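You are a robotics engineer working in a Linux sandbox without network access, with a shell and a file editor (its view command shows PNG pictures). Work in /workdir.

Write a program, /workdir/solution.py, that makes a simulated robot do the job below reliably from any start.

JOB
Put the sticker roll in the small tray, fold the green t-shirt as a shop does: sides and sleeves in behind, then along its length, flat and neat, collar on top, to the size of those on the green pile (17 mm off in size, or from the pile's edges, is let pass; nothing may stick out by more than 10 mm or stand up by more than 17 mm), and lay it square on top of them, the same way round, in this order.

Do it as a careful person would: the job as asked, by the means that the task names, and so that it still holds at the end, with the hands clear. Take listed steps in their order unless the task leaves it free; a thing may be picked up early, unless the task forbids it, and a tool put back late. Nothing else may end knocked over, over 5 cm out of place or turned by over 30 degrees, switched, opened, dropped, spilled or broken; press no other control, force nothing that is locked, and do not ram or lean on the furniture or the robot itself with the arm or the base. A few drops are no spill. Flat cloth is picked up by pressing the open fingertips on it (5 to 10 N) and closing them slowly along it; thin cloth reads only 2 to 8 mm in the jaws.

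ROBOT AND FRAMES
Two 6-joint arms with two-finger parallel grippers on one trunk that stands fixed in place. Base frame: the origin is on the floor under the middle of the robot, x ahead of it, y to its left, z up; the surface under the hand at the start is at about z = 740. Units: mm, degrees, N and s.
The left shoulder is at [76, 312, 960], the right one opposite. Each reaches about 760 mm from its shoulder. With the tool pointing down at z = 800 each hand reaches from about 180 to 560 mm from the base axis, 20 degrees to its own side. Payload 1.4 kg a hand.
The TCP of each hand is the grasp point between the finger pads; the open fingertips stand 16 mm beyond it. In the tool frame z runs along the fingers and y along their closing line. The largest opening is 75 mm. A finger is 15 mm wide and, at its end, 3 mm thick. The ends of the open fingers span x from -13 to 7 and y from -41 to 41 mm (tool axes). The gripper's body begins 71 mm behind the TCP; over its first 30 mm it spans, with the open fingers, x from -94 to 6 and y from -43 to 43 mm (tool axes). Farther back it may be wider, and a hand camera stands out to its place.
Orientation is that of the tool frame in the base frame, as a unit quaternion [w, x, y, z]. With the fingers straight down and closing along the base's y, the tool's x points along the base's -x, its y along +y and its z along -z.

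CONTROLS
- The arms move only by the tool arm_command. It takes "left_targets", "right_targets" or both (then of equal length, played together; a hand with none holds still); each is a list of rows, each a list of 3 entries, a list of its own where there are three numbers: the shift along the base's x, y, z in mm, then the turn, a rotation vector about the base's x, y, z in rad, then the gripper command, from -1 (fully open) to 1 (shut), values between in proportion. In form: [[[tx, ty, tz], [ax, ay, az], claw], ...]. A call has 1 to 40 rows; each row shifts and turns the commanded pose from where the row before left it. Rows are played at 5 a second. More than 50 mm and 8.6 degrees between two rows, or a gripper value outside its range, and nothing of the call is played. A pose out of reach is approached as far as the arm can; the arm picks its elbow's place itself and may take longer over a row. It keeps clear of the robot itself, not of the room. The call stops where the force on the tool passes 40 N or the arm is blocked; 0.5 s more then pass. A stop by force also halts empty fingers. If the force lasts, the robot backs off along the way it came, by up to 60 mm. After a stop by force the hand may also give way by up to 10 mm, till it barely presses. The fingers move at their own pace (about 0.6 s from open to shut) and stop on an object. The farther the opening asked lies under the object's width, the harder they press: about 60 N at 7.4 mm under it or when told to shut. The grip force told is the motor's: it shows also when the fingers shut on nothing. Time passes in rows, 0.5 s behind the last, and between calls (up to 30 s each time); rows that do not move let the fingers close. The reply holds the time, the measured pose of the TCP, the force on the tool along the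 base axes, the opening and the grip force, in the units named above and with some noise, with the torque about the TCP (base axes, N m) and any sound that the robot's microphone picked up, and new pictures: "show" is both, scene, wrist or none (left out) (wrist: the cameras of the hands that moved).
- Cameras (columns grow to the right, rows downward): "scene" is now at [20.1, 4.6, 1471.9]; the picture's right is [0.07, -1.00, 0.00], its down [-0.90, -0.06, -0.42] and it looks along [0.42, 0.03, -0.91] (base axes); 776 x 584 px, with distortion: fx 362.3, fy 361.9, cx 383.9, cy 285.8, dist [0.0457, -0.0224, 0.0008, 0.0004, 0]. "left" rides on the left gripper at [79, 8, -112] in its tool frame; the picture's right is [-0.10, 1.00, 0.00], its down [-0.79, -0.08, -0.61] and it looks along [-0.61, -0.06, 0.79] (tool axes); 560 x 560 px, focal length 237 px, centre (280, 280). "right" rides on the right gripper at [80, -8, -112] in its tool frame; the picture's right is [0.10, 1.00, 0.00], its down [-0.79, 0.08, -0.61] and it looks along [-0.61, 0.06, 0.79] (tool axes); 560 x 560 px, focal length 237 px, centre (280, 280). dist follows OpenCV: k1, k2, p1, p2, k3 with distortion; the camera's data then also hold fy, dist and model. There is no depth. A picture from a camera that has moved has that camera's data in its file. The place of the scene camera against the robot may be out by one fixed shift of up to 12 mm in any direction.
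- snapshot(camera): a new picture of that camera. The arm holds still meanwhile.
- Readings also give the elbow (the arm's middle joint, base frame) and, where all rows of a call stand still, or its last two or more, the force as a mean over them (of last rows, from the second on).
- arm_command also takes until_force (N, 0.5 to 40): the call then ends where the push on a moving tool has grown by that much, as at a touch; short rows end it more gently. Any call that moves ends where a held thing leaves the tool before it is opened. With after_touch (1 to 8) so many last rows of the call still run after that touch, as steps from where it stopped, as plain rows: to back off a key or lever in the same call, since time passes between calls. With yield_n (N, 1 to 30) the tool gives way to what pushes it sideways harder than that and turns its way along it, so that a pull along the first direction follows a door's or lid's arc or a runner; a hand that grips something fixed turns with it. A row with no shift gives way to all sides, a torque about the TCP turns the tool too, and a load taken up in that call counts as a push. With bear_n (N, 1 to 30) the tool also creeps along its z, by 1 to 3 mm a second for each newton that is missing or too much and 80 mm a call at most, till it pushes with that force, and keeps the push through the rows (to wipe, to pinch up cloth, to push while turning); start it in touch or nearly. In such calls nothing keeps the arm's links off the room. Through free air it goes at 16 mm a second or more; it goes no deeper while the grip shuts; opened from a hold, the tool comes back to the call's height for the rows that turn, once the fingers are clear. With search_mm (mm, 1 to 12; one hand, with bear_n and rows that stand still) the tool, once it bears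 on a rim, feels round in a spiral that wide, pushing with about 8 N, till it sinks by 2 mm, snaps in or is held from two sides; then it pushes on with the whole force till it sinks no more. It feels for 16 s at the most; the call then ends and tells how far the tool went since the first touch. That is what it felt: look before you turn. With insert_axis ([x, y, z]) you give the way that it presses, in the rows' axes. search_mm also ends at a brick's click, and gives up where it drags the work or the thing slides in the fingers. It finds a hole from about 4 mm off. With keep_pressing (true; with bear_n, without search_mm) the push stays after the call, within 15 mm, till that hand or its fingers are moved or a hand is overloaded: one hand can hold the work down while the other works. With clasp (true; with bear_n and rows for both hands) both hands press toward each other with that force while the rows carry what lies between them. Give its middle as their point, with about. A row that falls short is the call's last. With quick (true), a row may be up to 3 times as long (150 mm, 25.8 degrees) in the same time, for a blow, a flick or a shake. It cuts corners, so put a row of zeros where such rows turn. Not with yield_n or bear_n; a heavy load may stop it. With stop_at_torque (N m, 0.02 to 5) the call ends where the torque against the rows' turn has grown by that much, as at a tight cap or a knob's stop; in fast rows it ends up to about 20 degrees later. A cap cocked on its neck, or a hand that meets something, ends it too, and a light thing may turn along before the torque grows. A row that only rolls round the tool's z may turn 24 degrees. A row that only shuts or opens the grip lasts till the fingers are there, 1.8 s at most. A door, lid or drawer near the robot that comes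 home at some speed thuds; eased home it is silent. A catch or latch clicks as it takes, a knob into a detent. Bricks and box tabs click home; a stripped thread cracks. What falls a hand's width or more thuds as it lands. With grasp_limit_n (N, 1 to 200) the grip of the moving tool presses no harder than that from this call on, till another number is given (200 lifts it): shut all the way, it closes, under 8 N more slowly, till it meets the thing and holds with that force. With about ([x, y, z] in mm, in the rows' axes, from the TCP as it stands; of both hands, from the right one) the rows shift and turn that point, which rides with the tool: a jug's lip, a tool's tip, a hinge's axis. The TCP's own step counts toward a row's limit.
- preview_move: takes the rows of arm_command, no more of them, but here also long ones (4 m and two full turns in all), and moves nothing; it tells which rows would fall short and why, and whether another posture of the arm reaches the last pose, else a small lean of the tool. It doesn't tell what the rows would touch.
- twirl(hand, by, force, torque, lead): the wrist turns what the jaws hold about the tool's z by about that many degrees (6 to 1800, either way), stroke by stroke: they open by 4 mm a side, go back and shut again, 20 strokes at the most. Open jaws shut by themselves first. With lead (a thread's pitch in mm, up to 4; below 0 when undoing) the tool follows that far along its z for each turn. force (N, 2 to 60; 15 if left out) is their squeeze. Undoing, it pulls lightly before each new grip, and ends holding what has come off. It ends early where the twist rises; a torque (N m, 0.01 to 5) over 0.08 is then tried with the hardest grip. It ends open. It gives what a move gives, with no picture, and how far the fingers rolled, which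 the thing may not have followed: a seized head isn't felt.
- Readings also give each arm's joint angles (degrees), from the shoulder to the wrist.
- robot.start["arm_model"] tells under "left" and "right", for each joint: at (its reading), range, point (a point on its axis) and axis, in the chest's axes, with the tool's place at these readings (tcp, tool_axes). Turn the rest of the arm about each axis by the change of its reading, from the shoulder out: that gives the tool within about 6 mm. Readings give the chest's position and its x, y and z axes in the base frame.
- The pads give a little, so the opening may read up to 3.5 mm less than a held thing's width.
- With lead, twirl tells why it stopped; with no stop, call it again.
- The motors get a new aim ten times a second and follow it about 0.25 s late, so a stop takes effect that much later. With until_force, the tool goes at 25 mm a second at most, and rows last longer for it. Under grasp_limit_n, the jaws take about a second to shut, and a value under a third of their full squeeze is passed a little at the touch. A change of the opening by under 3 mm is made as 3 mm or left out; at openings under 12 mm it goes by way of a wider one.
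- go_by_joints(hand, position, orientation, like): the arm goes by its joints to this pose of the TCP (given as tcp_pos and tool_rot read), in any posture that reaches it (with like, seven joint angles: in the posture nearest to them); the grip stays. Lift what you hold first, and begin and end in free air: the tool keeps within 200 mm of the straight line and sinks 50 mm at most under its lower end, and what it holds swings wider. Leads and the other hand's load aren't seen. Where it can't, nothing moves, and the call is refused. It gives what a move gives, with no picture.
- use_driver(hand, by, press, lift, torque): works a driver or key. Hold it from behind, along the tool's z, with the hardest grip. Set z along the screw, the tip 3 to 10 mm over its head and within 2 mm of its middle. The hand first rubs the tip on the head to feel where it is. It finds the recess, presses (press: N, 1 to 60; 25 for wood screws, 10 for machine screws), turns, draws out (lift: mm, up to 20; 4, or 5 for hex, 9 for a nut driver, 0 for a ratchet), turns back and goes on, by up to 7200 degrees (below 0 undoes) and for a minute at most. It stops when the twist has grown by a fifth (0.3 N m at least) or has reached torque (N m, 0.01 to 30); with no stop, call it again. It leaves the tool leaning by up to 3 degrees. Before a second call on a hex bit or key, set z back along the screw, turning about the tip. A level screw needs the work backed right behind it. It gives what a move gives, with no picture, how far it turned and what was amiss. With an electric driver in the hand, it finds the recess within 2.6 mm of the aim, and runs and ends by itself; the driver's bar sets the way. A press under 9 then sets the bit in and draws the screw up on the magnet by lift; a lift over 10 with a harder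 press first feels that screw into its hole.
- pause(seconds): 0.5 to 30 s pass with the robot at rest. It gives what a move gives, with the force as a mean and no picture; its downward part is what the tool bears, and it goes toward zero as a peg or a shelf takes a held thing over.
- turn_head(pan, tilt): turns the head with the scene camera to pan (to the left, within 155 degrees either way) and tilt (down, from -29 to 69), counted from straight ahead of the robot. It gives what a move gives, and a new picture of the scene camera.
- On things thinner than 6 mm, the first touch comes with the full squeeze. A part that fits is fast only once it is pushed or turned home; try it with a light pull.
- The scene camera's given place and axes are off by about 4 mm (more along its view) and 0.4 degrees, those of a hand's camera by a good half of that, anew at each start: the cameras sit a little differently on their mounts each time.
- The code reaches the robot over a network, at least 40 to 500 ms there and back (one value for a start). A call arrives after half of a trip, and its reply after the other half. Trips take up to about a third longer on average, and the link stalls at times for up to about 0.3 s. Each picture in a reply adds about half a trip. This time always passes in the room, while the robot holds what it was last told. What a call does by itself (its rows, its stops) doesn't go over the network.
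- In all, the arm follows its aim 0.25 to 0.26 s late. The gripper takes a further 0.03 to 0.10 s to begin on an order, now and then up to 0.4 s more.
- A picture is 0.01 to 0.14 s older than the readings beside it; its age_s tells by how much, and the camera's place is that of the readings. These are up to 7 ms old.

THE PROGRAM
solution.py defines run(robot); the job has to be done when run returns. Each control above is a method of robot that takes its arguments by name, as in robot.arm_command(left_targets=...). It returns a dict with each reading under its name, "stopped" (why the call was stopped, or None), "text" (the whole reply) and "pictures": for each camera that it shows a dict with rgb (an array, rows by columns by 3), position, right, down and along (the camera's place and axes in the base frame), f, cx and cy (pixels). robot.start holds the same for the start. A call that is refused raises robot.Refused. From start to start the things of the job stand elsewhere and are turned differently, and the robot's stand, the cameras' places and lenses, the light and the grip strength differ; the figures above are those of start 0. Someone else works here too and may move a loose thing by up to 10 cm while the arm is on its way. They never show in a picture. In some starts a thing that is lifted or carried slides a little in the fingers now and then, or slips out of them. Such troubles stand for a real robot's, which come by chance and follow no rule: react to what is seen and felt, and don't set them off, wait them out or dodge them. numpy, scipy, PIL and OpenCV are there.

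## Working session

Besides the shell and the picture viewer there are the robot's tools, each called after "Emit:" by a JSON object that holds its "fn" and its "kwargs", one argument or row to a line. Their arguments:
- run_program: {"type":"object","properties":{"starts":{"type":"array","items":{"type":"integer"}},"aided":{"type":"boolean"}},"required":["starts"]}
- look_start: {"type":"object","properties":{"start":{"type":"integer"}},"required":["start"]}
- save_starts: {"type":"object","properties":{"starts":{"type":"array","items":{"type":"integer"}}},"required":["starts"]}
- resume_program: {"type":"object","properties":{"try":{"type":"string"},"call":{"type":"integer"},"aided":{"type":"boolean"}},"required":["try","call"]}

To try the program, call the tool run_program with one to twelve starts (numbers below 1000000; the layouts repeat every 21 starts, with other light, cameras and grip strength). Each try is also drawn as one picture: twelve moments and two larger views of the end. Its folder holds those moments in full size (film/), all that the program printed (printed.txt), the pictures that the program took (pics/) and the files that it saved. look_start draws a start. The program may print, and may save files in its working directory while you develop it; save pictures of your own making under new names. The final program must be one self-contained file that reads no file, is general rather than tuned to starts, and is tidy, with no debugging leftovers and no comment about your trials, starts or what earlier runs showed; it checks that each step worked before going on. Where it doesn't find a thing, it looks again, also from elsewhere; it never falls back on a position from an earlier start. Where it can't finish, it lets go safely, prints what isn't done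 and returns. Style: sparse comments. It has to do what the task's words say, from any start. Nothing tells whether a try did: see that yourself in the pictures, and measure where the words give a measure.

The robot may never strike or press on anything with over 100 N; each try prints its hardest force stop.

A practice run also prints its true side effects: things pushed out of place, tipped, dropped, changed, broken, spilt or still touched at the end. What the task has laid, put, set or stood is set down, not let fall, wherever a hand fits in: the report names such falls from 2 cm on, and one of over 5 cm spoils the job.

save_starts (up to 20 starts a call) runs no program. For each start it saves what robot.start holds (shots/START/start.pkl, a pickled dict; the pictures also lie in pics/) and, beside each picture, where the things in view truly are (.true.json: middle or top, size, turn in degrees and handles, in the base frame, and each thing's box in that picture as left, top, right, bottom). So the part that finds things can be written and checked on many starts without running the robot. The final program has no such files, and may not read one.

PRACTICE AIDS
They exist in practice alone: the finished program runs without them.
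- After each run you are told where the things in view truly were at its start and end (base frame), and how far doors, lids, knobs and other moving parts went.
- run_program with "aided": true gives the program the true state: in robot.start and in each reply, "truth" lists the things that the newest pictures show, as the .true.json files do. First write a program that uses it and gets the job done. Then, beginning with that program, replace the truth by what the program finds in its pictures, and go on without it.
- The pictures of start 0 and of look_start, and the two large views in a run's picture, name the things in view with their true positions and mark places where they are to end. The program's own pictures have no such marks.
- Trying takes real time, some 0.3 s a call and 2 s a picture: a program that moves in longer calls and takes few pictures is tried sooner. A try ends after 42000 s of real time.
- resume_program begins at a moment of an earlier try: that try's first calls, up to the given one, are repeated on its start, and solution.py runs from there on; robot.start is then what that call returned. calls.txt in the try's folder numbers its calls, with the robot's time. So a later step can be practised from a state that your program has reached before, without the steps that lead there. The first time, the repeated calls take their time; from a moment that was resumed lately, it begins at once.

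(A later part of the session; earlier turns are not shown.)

View /tmp/s98.png

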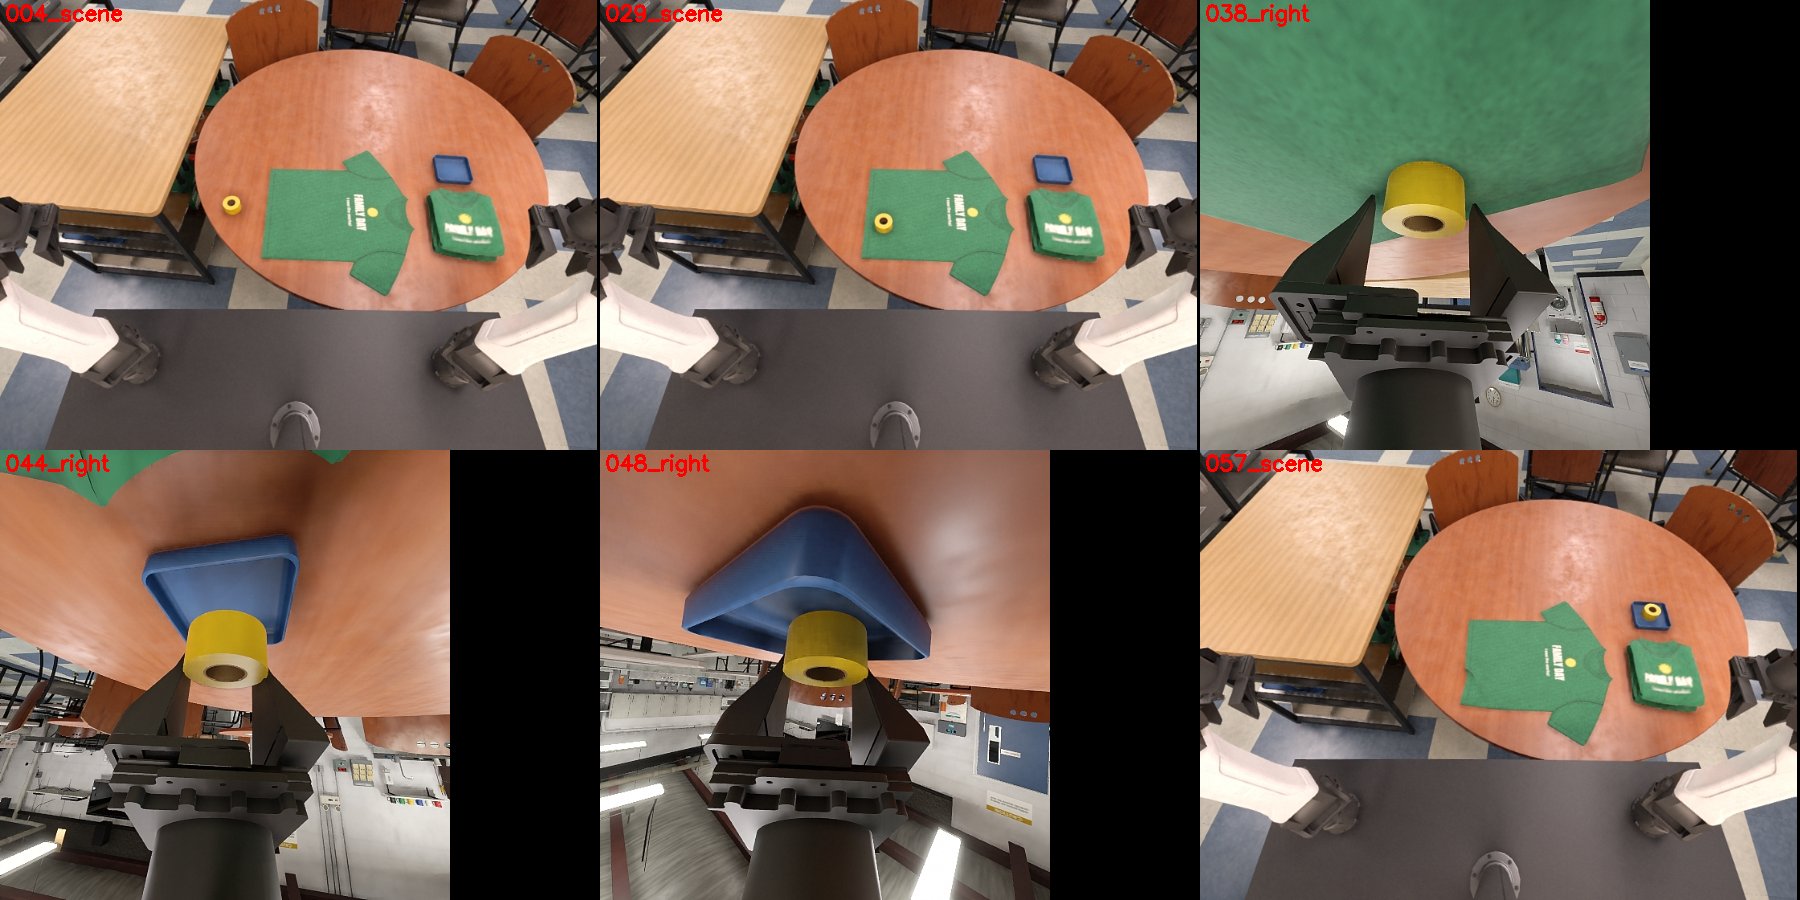

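View /tmp/s96.png

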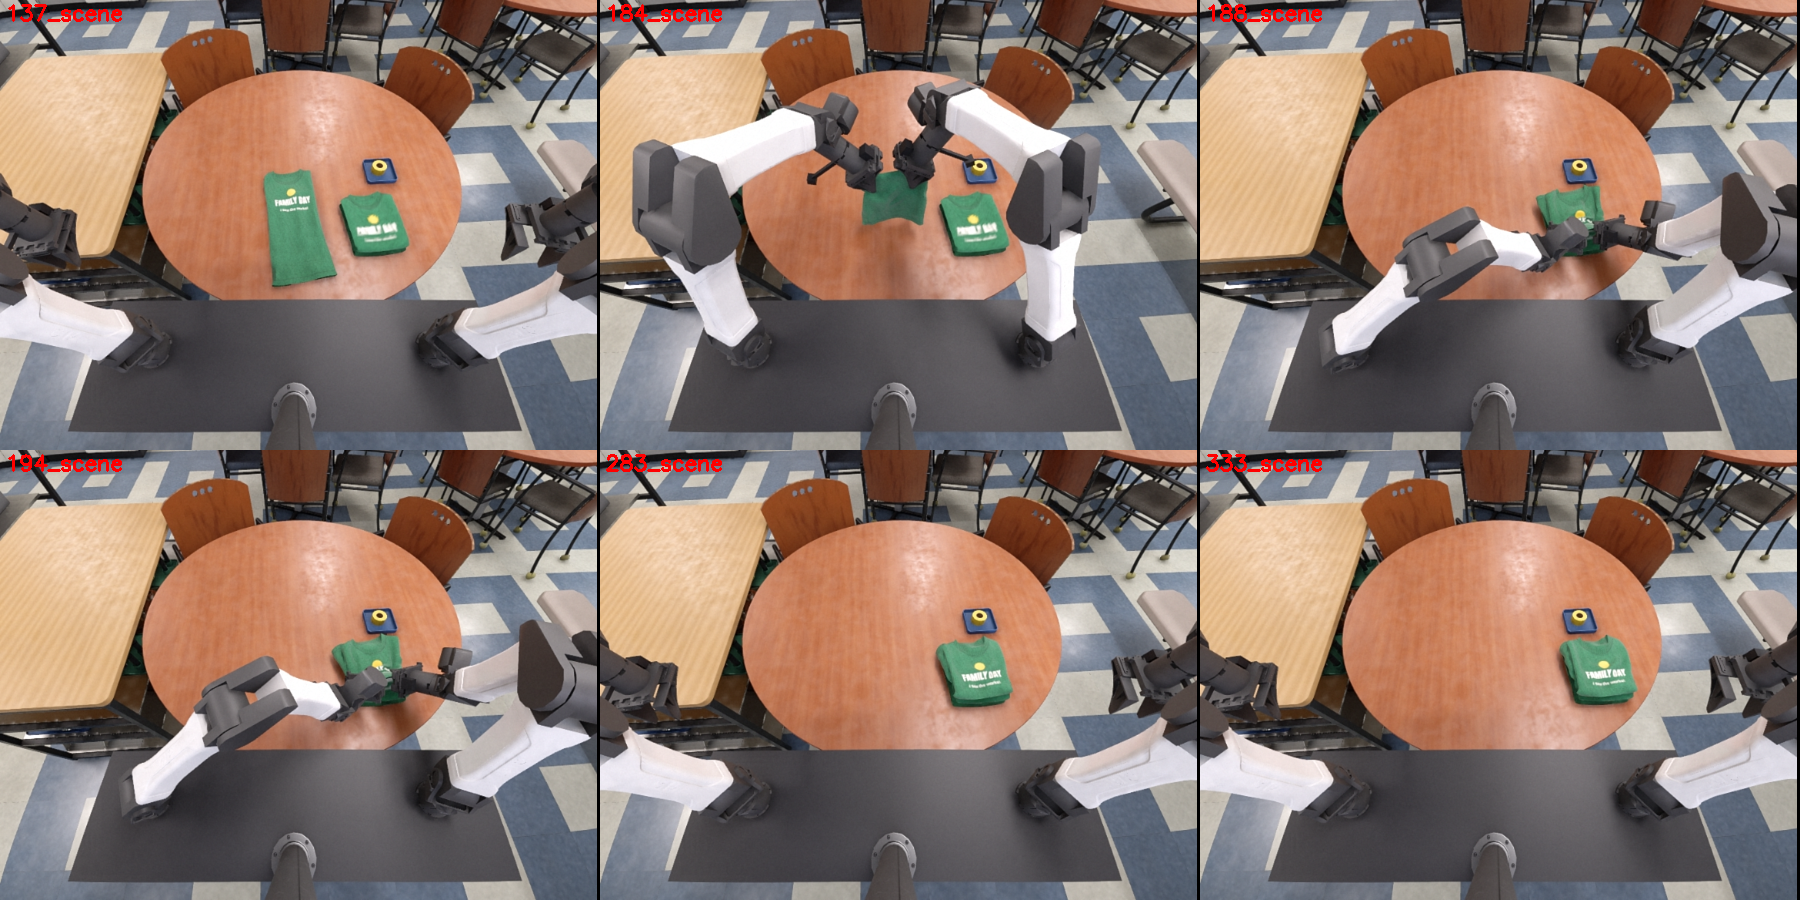

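Emit:
{"fn": "run_program", "kwargs": {
  "starts": [106,107,108,109,110,111,112,113,115,117,119,126]
}}

```text
start 106: the program ran to its end; ended at 345 s after 258 calls; force stops 0; side effects: none; picture: runs/046_start106/film.png
truly, at the start (base frame, mm): sticker roll middle [339.0, 261.0, 754.0], turned 170.0 degrees; prize dish top [627.0, -376.0, 744.0], turned -180.0 degrees; green t-shirt middle [427.0, -12.0, 742.0], its own corners (two of the hem, then the upper outer ends) [[577.0, 231.0, 742.0], [245.0, 208.0, 742.0], [184.0, -144.0, 743.0], [687.0, -109.0, 743.0]], the middle of its top edge [442.0, -214.0, 742.0], 100% lying open; folded green t-shirt middle [424.0, -375.0, 771.0], turned -83.0 degrees; folded green t-shirt middle [424.0, -367.0, 750.0], turned -86.0 degrees; small tray middle [627.0, -376.0, 751.0], turned -180.0 degrees
truly, at the end (base frame, mm): sticker roll middle [627.0, -381.0, 758.0], turned 85.0 degrees; prize dish top [627.0, -376.0, 744.0], turned -180.0 degrees; green t-shirt middle [414.0, -369.0, 792.0], its own corners (two of the hem, then the upper outer ends) [[501.0, -320.0, 786.0], [501.0, -380.0, 789.0], [451.0, -300.0, 793.0], [477.0, -409.0, 796.0]], the middle of its top edge [523.0, -349.0, 783.0], 27% lying open; folded green t-shirt middle [425.0, -370.0, 771.0], turned -81.0 degrees; folded green t-shirt middle [427.0, -362.0, 750.0], turned -83.0 degrees
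Done.

start 107: the program ran to its end; ended at 319 s after 260 calls; force stops 0; side effects: none; picture: runs/046_start107/film.png
truly, at the start (base frame, mm): sticker roll middle [323.0, 312.0, 754.0], turned 46.0 degrees; prize dish top [631.0, -318.0, 744.0], turned -166.0 degrees; green t-shirt middle [405.0, 5.0, 742.0], its own corners (two of the hem, then the upper outer ends) [[525.0, 264.0, 742.0], [198.0, 202.0, 742.0], [179.0, -155.0, 743.0], [675.0, -60.0, 743.0]], the middle of its top edge [443.0, -194.0, 742.0], 100% lying open; folded green t-shirt middle [423.0, -343.0, 771.0], turned -85.0 degrees; folded green t-shirt middle [421.0, -342.0, 750.0], turned -88.0 degrees
truly, at the end (base frame, mm): sticker roll middle [636.0, -319.0, 758.0], turned -34.0 degrees; prize dish top [631.0, -318.0, 744.0], turned -166.0 degrees; green t-shirt middle [404.0, -341.0, 793.0], its own corners (two of the hem, then the upper outer ends) [[507.0, -314.0, 787.0], [506.0, -379.0, 786.0], [442.0, -325.0, 801.0], [446.0, -400.0, 795.0]], the middle of its top edge [512.0, -332.0, 786.0], 25% lying open; folded green t-shirt middle [417.0, -342.0, 771.0], turned -86.0 degrees; folded green t-shirt middle [418.0, -343.0, 750.0], turned -88.0 degrees
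Done.

start 108: the program ran to its end; ended at 50 s after 37 calls; force stops 0; side effects: none; picture: runs/046_start108/film.png
truly, at the start (base frame, mm): sticker roll middle [402.0, 421.0, 754.0], turned 55.0 degrees; prize dish top [621.0, -303.0, 744.0], turned 170.0 degrees; green t-shirt middle [415.0, 85.0, 742.0], its own corners (two of the hem, then the upper outer ends) [[553.0, 335.0, 742.0], [222.0, 295.0, 742.0], [178.0, -59.0, 743.0], [679.0, 1.0, 743.0]], the middle of its top edge [439.0, -116.0, 742.0], 100% lying open; folded green t-shirt middle [406.0, -259.0, 771.0], turned -86.0 degrees; folded green t-shirt middle [405.0, -256.0, 750.0], turned -89.0 degrees
truly, at the end (base frame, mm): sticker roll middle [431.0, 31.0, 757.0], turned 7.0 degrees; prize dish top [621.0, -303.0, 744.0], turned 170.0 degrees; green t-shirt middle [415.0, 85.0, 742.0], its own corners (two of the hem, then the upper outer ends) [[553.0, 335.0, 742.0], [222.0, 295.0, 742.0], [178.0, -59.0, 743.0], [679.0, 1.0, 743.0]], the middle of its top edge [439.0, -116.0, 742.0], 100% lying open; folded green t-shirt middle [406.0, -259.0, 771.0], turned -86.0 degrees; folded green t-shirt middle [405.0, -256.0, 750.0], turned -89.0 degrees
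Stopped: the roll and the tray do not both show. Not done: putting the roll in the tray, folding the sides in, folding the shirt onto the pile, smoothing it, leaving the pile in its place, the last check.

start 109: the program ran to its end; ended at 84 s after 59 calls; force stops 0; side effects: none; picture: runs/046_start109/film.png
truly, at the start (base frame, mm): sticker roll middle [425.0, 365.0, 754.0], turned 29.0 degrees; prize dish top [601.0, -327.0, 744.0], turned 173.0 degrees; green t-shirt middle [439.0, 47.0, 742.0], its own corners (two of the hem, then the upper outer ends) [[610.0, 276.0, 742.0], [277.0, 282.0, 742.0], [185.0, -63.0, 743.0], [690.0, -72.0, 743.0]], the middle of its top edge [436.0, -156.0, 742.0], 100% lying open; folded green t-shirt middle [385.0, -316.0, 771.0], turned -77.0 degrees; folded green t-shirt middle [384.0, -309.0, 750.0], turned -80.0 degrees; small tray middle [601.0, -327.0, 751.0], turned 173.0 degrees
truly, at the end (base frame, mm): sticker roll middle [605.0, -308.0, 761.0], turned -71.0 degrees; prize dish top [601.0, -320.0, 744.0], turned 172.0 degrees; green t-shirt middle [557.0, -177.0, 755.0], its own corners (two of the hem, then the upper outer ends) [[605.0, -50.0, 762.0], [504.0, -61.0, 752.0], [420.0, -141.0, 764.0], [719.0, -161.0, 742.0]], the middle of its top edge [477.0, -234.0, 742.0], 43% lying open; folded green t-shirt middle [387.0, -318.0, 771.0], turned -81.0 degrees; folded green t-shirt middle [384.0, -309.0, 750.0], turned -80.0 degrees
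Stopped: the shirt and the pile do not both show. Not done: putting the roll in the tray, folding the sides in, folding the shirt onto the pile, smoothing it, leaving the pile in its place, the last check.

start 110: the program ran to its end; ended at 426 s after 260 calls; force stops 0; side effects: none; picture: runs/046_start110/film.png
truly, at the start (base frame, mm): sticker roll middle [315.0, 269.0, 754.0], turned -128.0 degrees; prize dish top [649.0, -321.0, 744.0], turned -179.0 degrees; green t-shirt middle [435.0, 8.0, 742.0], its own corners (two of the hem, then the upper outer ends) [[566.0, 261.0, 742.0], [237.0, 214.0, 742.0], [201.0, -141.0, 743.0], [701.0, -70.0, 743.0]], the middle of its top edge [463.0, -193.0, 742.0], 100% lying open; folded green t-shirt middle [443.0, -347.0, 771.0], turned -85.0 degrees; folded green t-shirt middle [441.0, -345.0, 750.0], turned -88.0 degrees
truly, at the end (base frame, mm): sticker roll middle [651.0, -320.0, 758.0], turned 153.0 degrees; prize dish top [649.0, -321.0, 744.0], turned -179.0 degrees; green t-shirt middle [422.0, -339.0, 794.0], its own corners (two of the hem, then the upper outer ends) [[518.0, -304.0, 786.0], [517.0, -371.0, 786.0], [464.0, -262.0, 798.0], [458.0, -395.0, 796.0]], the middle of its top edge [531.0, -325.0, 783.0], 26% lying open; folded green t-shirt middle [432.0, -340.0, 771.0], turned -86.0 degrees; folded green t-shirt middle [433.0, -340.0, 750.0], turned -87.0 degrees
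Done.

start 111: the program ran to its end; ended at 361 s after 266 calls; force stops 0; side effects: none; picture: runs/046_start111/film.png
truly, at the start (base frame, mm): sticker roll middle [437.0, 368.0, 754.0], turned -34.0 degrees; prize dish top [658.0, -340.0, 744.0], turned -178.0 degrees; green t-shirt middle [444.0, 15.0, 742.0], its own corners (two of the hem, then the upper outer ends) [[584.0, 264.0, 742.0], [253.0, 228.0, 742.0], [206.0, -126.0, 743.0], [707.0, -71.0, 743.0]], the middle of its top edge [466.0, -186.0, 742.0], 100% lying open; folded green t-shirt middle [451.0, -349.0, 771.0], turned -84.0 degrees; folded green t-shirt middle [451.0, -344.0, 750.0], turned -86.0 degrees
truly, at the end (base frame, mm): sticker roll middle [659.0, -341.0, 758.0], turned -124.0 degrees; prize dish top [658.0, -340.0, 744.0], turned -178.0 degrees; green t-shirt middle [434.0, -346.0, 792.0], its own corners (two of the hem, then the upper outer ends) [[533.0, -320.0, 791.0], [517.0, -385.0, 791.0], [483.0, -299.0, 796.0], [491.0, -386.0, 794.0]], the middle of its top edge [540.0, -331.0, 786.0], 28% lying open; folded green t-shirt middle [443.0, -347.0, 771.0], turned -86.0 degrees; folded green t-shirt middle [445.0, -345.0, 750.0], turned -87.0 degrees
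Done.

start 112: the program ran to its end; ended at 315 s after 242 calls; force stops 0; side effects: none; picture: runs/046_start112/film.png
truly, at the start (base frame, mm): sticker roll middle [441.0, 458.0, 754.0], turned 69.0 degrees; prize dish top [636.0, -193.0, 744.0], turned -175.0 degrees; green t-shirt middle [416.0, 119.0, 742.0], its own corners (two of the hem, then the upper outer ends) [[547.0, 372.0, 742.0], [217.0, 324.0, 742.0], [183.0, -31.0, 743.0], [682.0, 42.0, 743.0]], the middle of its top edge [445.0, -82.0, 742.0], 100% lying open; folded green t-shirt middle [423.0, -240.0, 771.0], turned -70.0 degrees; folded green t-shirt middle [421.0, -232.0, 750.0], turned -72.0 degrees; small tray middle [636.0, -193.0, 751.0], turned -175.0 degrees
truly, at the end (base frame, mm): sticker roll middle [640.0, -192.0, 758.0], turned -24.0 degrees; prize dish top [636.0, -193.0, 744.0], turned -175.0 degrees; green t-shirt middle [408.0, -241.0, 792.0], its own corners (two of the hem, then the upper outer ends) [[504.0, -179.0, 786.0], [514.0, -237.0, 786.0], [412.0, -161.0, 790.0], [465.0, -287.0, 796.0]], the middle of its top edge [504.0, -187.0, 789.0], 27% lying open; folded green t-shirt middle [417.0, -237.0, 771.0], turned -70.0 degrees; folded green t-shirt middle [419.0, -230.0, 750.0], turned -73.0 degrees
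Done.

start 113: the program ran to its end; ended at 329 s after 264 calls; force stops 0; side effects: none; picture: runs/046_start113/film.png
truly, at the start (base frame, mm): sticker roll middle [394.0, 364.0, 754.0], turned -121.0 degrees; green t-shirt middle [455.0, 59.0, 742.0], its own corners (two of the hem, then the upper outer ends) [[603.0, 303.0, 742.0], [271.0, 277.0, 742.0], [212.0, -75.0, 743.0], [715.0, -36.0, 743.0]], the middle of its top edge [470.0, -143.0, 742.0], 100% lying open; folded green t-shirt middle [450.0, -291.0, 771.0], turned -91.0 degrees; folded green t-shirt middle [448.0, -290.0, 750.0], turned -94.0 degrees
truly, at the end (base frame, mm): sticker roll middle [658.0, -301.0, 758.0], turned 147.0 degrees; prize dish top [657.0, -303.0, 744.0], turned -180.0 degrees; green t-shirt middle [426.0, -287.0, 793.0], its own corners (two of the hem, then the upper outer ends) [[534.0, -274.0, 786.0], [507.0, -318.0, 788.0], [495.0, -232.0, 796.0], [447.0, -352.0, 795.0]], the middle of its top edge [537.0, -304.0, 783.0], 26% lying open; folded green t-shirt middle [435.0, -292.0, 771.0], turned -98.0 degrees; folded green t-shirt middle [435.0, -292.0, 750.0], turned -98.0 degrees
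Done.

start 115: the program ran to its end; ended at 361 s after 264 calls; force stops 0; side effects: none; picture: runs/046_start115/film.png
truly, at the start (base frame, mm): sticker roll middle [374.0, 333.0, 754.0], turned -78.0 degrees; prize dish top [632.0, -282.0, 744.0], turned -170.0 degrees; green t-shirt middle [417.0, 49.0, 742.0], its own corners (two of the hem, then the upper outer ends) [[546.0, 304.0, 742.0], [217.0, 252.0, 742.0], [186.0, -104.0, 743.0], [685.0, -25.0, 743.0]], the middle of its top edge [449.0, -151.0, 742.0], 100% lying open; folded green t-shirt middle [428.0, -297.0, 771.0], turned -84.0 degrees; folded green t-shirt middle [426.0, -295.0, 750.0], turned -87.0 degrees; small tray middle [632.0, -282.0, 751.0], turned -170.0 degrees
truly, at the end (base frame, mm): sticker roll middle [638.0, -284.0, 758.0], turned -155.0 degrees; prize dish top [632.0, -282.0, 744.0], turned -170.0 degrees; green t-shirt middle [411.0, -304.0, 793.0], its own corners (two of the hem, then the upper outer ends) [[486.0, -257.0, 796.0], [500.0, -342.0, 786.0], [471.0, -253.0, 799.0], [455.0, -364.0, 795.0]], the middle of its top edge [523.0, -308.0, 783.0], 26% lying open; folded green t-shirt middle [423.0, -305.0, 771.0], turned -87.0 degrees; folded green t-shirt middle [422.0, -301.0, 750.0], turned -89.0 degrees
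Done.

start 117: the program ran to its end; ended at 327 s after 266 calls; force stops 0; side effects: none; picture: runs/046_start117/film.png
truly, at the start (base frame, mm): sticker roll middle [368.0, 304.0, 754.0], turned 178.0 degrees; prize dish top [658.0, -322.0, 744.0], turned -177.0 degrees; green t-shirt middle [437.0, 29.0, 742.0], its own corners (two of the hem, then the upper outer ends) [[572.0, 281.0, 742.0], [242.0, 238.0, 742.0], [202.0, -117.0, 743.0], [702.0, -52.0, 743.0]], the middle of its top edge [463.0, -172.0, 742.0], 100% lying open; folded green t-shirt middle [448.0, -333.0, 771.0], turned -85.0 degrees; folded green t-shirt middle [446.0, -330.0, 750.0], turned -87.0 degrees; small tray middle [658.0, -322.0, 751.0], turned -177.0 degrees
truly, at the end (base frame, mm): sticker roll middle [672.0, -320.0, 758.0], turned 101.0 degrees; prize dish top [658.0, -322.0, 744.0], turned -177.0 degrees; green t-shirt middle [434.0, -334.0, 793.0], its own corners (two of the hem, then the upper outer ends) [[516.0, -278.0, 788.0], [529.0, -340.0, 786.0], [471.0, -255.0, 797.0], [482.0, -381.0, 795.0]], the middle of its top edge [540.0, -307.0, 783.0], 26% lying open; folded green t-shirt middle [445.0, -332.0, 771.0], turned -83.0 degrees; folded green t-shirt middle [447.0, -325.0, 750.0], turned -83.0 degrees
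Done.

start 119: the program ran to its end; ended at 338 s after 260 calls; force stops 0; side effects: none; picture: runs/046_start119/film.png
truly, at the start (base frame, mm): sticker roll middle [501.0, 201.0, 754.0], turned -74.0 degrees; prize dish top [650.0, -519.0, 744.0], turned 174.0 degrees; green t-shirt middle [487.0, -137.0, 742.0], its own corners (two of the hem, then the upper outer ends) [[661.0, 90.0, 742.0], [328.0, 100.0, 742.0], [232.0, -244.0, 743.0], [736.0, -259.0, 743.0]], the middle of its top edge [481.0, -339.0, 742.0], 100% lying open; folded green t-shirt middle [446.0, -491.0, 771.0], turned -96.0 degrees; folded green t-shirt middle [445.0, -489.0, 750.0], turned -99.0 degrees
truly, at the end (base frame, mm): sticker roll middle [658.0, -520.0, 758.0], turned -158.0 degrees; prize dish top [650.0, -519.0, 744.0], turned 174.0 degrees; green t-shirt middle [439.0, -478.0, 793.0], its own corners (two of the hem, then the upper outer ends) [[519.0, -462.0, 787.0], [535.0, -507.0, 786.0], [496.0, -411.0, 797.0], [508.0, -519.0, 798.0]], the middle of its top edge [541.0, -465.0, 783.0], 26% lying open; folded green t-shirt middle [451.0, -481.0, 771.0], turned -92.0 degrees; folded green t-shirt middle [455.0, -481.0, 750.0], turned -93.0 degrees
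Done.

start 126: the program ran to its end; ended at 375 s after 264 calls; force stops 0; side effects: none; picture: runs/046_start126/film.png
truly, at the start (base frame, mm): sticker roll middle [529.0, 326.0, 754.0], turned 89.0 degrees; green t-shirt middle [449.0, 52.0, 742.0], its own corners (two of the hem, then the upper outer ends) [[615.0, 283.0, 742.0], [282.0, 283.0, 742.0], [196.0, -63.0, 743.0], [701.0, -63.0, 743.0]], the middle of its top edge [448.0, -151.0, 742.0], 100% lying open; folded green t-shirt middle [395.0, -293.0, 771.0], turned -88.0 degrees; folded green t-shirt middle [396.0, -287.0, 750.0], turned -91.0 degrees
truly, at the end (base frame, mm): sticker roll middle [616.0, -278.0, 758.0], turned 11.0 degrees; prize dish top [611.0, -279.0, 744.0], turned 167.0 degrees; green t-shirt middle [380.0, -294.0, 793.0], its own corners (two of the hem, then the upper outer ends) [[474.0, -236.0, 792.0], [474.0, -318.0, 789.0], [431.0, -232.0, 792.0], [427.0, -346.0, 796.0]], the middle of its top edge [483.0, -298.0, 783.0], 26% lying open; folded green t-shirt middle [392.0, -293.0, 771.0], turned -89.0 degrees; folded green t-shirt middle [397.0, -288.0, 750.0], turned -90.0 degrees
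Done.
```

View /workdir/runs/046_start108/film.png

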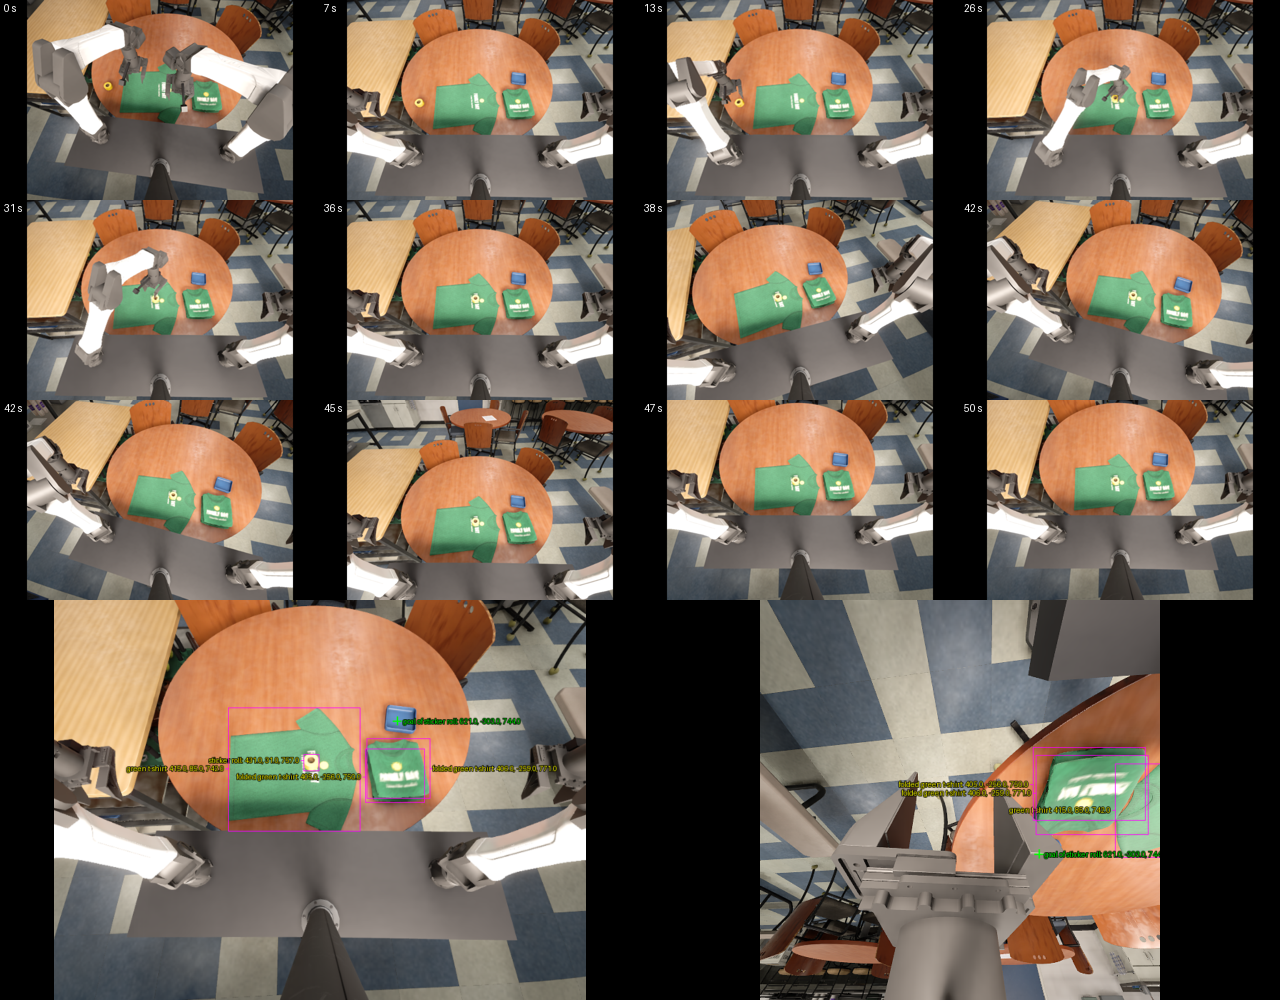

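View /workdir/runs/046_start109/film.png

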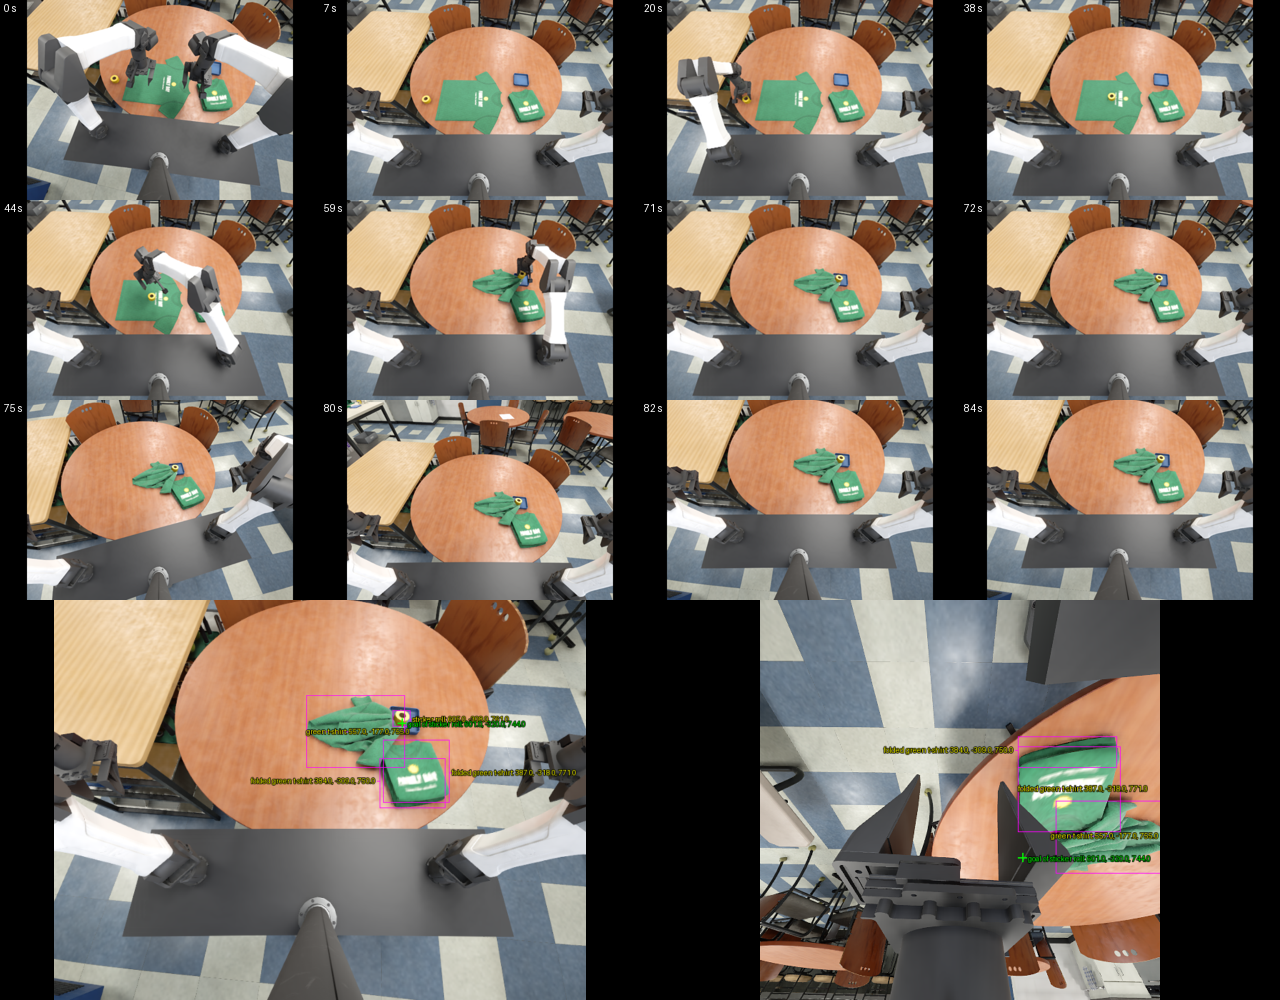

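```bash
cd /workdir && ls; ls src; cat mk.sh final.py; ls runs/046_start108/pics runs/046_start109/pics | grep png | tr '\n' ' '; cat runs/046_start109/calls.txt | tr '\n' ';'; ls shots | tr '\n' ' '
```

```text
__pycache__
cal.pkl
cal.py
cal.txt
coll.pkl
crop.py
downs.pkl
e1.py
e2.py
e3.py
ed.py
ev.py
ev2.py
fake.py
final.py
hang.py
hc.py
layouts.pkl
lib.py
mk.sh
mont.py
off.py
om.py
pics
pk.py
prev_s.pkl
reg.pkl
runs
rv.sh
shots
sm.sh
solution.py
src
src_v1
src_v10
src_v11
src_v2
src_v3
src_v4
src_v5
src_v6
src_v7
src_v8
src_v9
st.py
start0
sum.py
t1.py
t10.py
t11.py
t12.py
t13.py
t14.py
t15.py
t16.py
t17.py
t18.py
t19.py
t2.py
t20.py
t21.py
t22.py
t23.py
t24.py
t25.py
t26.py
t27.py
t28.py
t29.py
t3.py
t30.py
t31.py
t32.py
t33.py
t34.py
t35.py
t36.py
t37.py
t38.py
t39.py
t4.py
t40.py
t41.py
t42.py
t43.py
t44.py
t45.py
t46.py
t47.py
t48.py
t49.py
t5.py
t50.py
t51.py
t52.py
t53.py
t54.py
t55.py
t56.py
t57.py
t6.py
t7.py
t8.py
t9.py
v5.sh
views.sh
vis.py
wc.py
a_geo.py
b_see.py
c_bot.py
c_roll.py
d_cloth.py
dbg.py
e_run.py
x1.py
x2.py
x3.py
x4.py
#!/bin/bash
cd /workdir/src; cat a_geo.py dbg.py b_see.py c_bot.py c_roll.py d_cloth.py e_run.py "$@" > /workdir/solution.py && python3 -m py_compile /workdir/solution.py
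import re,py_compile,sys
out=sys.argv[1] if len(sys.argv)>1 else '/workdir/solution.py'
s=''.join(open('/workdir/src/%s.py'%n).read() for n in ('a_geo','b_see','c_bot','c_roll','d_cloth','e_run'))
s=''.join(l for l in s.splitlines(True) if not re.match(r'\s*(dbg|TAG\[)',l))
s=re.sub(r'    best = (poses\(least.*)\n    return best\n',r'    return \1\n',s)
assert 'dbg' not in s and 'TAG' not in s
open(out,'w').write(s); py_compile.compile(out,doraise=True); print(len(s.splitlines()),'lines, longest',max(map(len,s.splitlines())))
000_left.png 000_right.png 000_scene.png 005_scene.png 006_scene.png 008_left.png 010_left.png 015_left.png 021_left.png 031_scene.png 032_scene.png 033_scene.png 034_scene.png 035_scene.png 036_scene.png 037_scene.png 038_scene.png 039_scene.png 040_scene.png 000_left.png 000_right.png 000_scene.png 005_scene.png 006_scene.png 008_left.png 010_left.png 015_left.png 022_left.png 032_scene.png 034_right.png 037_right.png 041_right.png 047_right.png 049_right.png 059_scene.png 060_scene.png 061_scene.png 062_scene.png 063_scene.png 064_scene.png 065_scene.png 066_scene.png 067_scene.png 068_scene.png 1 0.2 s preview_move;2 1.8 s arm_command;3 2.2 s preview_move;4 4.8 s arm_command;5 6.3 s turn_head;6 6.9 s snapshot;7 8.5 s preview_move;8 11.0 s arm_command;9 11.8 s preview_move;10 13.2 s arm_command;11 13.9 s preview_move;12 15.2 s arm_command;13 15.6 s preview_move;14 17.3 s arm_command;15 20.5 s arm_command;16 20.9 s preview_move;17 25.7 s arm_command;18 26.1 s preview_move;19 28.3 s arm_command;20 29.8 s arm_command;21 30.3 s preview_move;22 32.1 s arm_command;23 32.5 s preview_move;24 33.8 s arm_command;25 34.2 s preview_move;26 37.6 s arm_command;27 38.0 s snapshot;28 39.5 s preview_move;29 43.6 s arm_command;30 44.3 s preview_move;31 45.8 s arm_command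;32 46.6 s preview_move;33 47.9 s arm_command;34 48.4 s preview_move;35 50.1 s arm_command;36 53.0 s arm_command;37 53.5 s preview_move;38 58.7 s arm_command;39 59.2 s snapshot;40 59.8 s preview_move;41 62.4 s arm_command;42 64.0 s arm_command;43 64.4 s preview_move;44 66.1 s arm_command;45 66.5 s preview_move;46 67.8 s arm_command;47 68.2 s preview_move;48 71.1 s arm_command;49 71.6 s snapshot;50 72.4 s snapshot;51 74.3 s turn_head;52 74.9 s snapshot;53 77.0 s turn_head;54 77.6 s snapshot;55 79.5 s turn_head;56 80.1 s snapshot;57 82.0 s turn_head;58 82.7 s snapshot;59 84.2 s arm_command;0 1 10 11 12 13 14 15 16 17 18 19 2 21 22 23 24 25 26 27 28 29 3 30 31 32 33 34 35 36 37 38 39 4 40 42 43 44 45 46 47 48 49 5 50 51 52 53 54 55 56 57 58 59 6 60 61 7 8 9 
```

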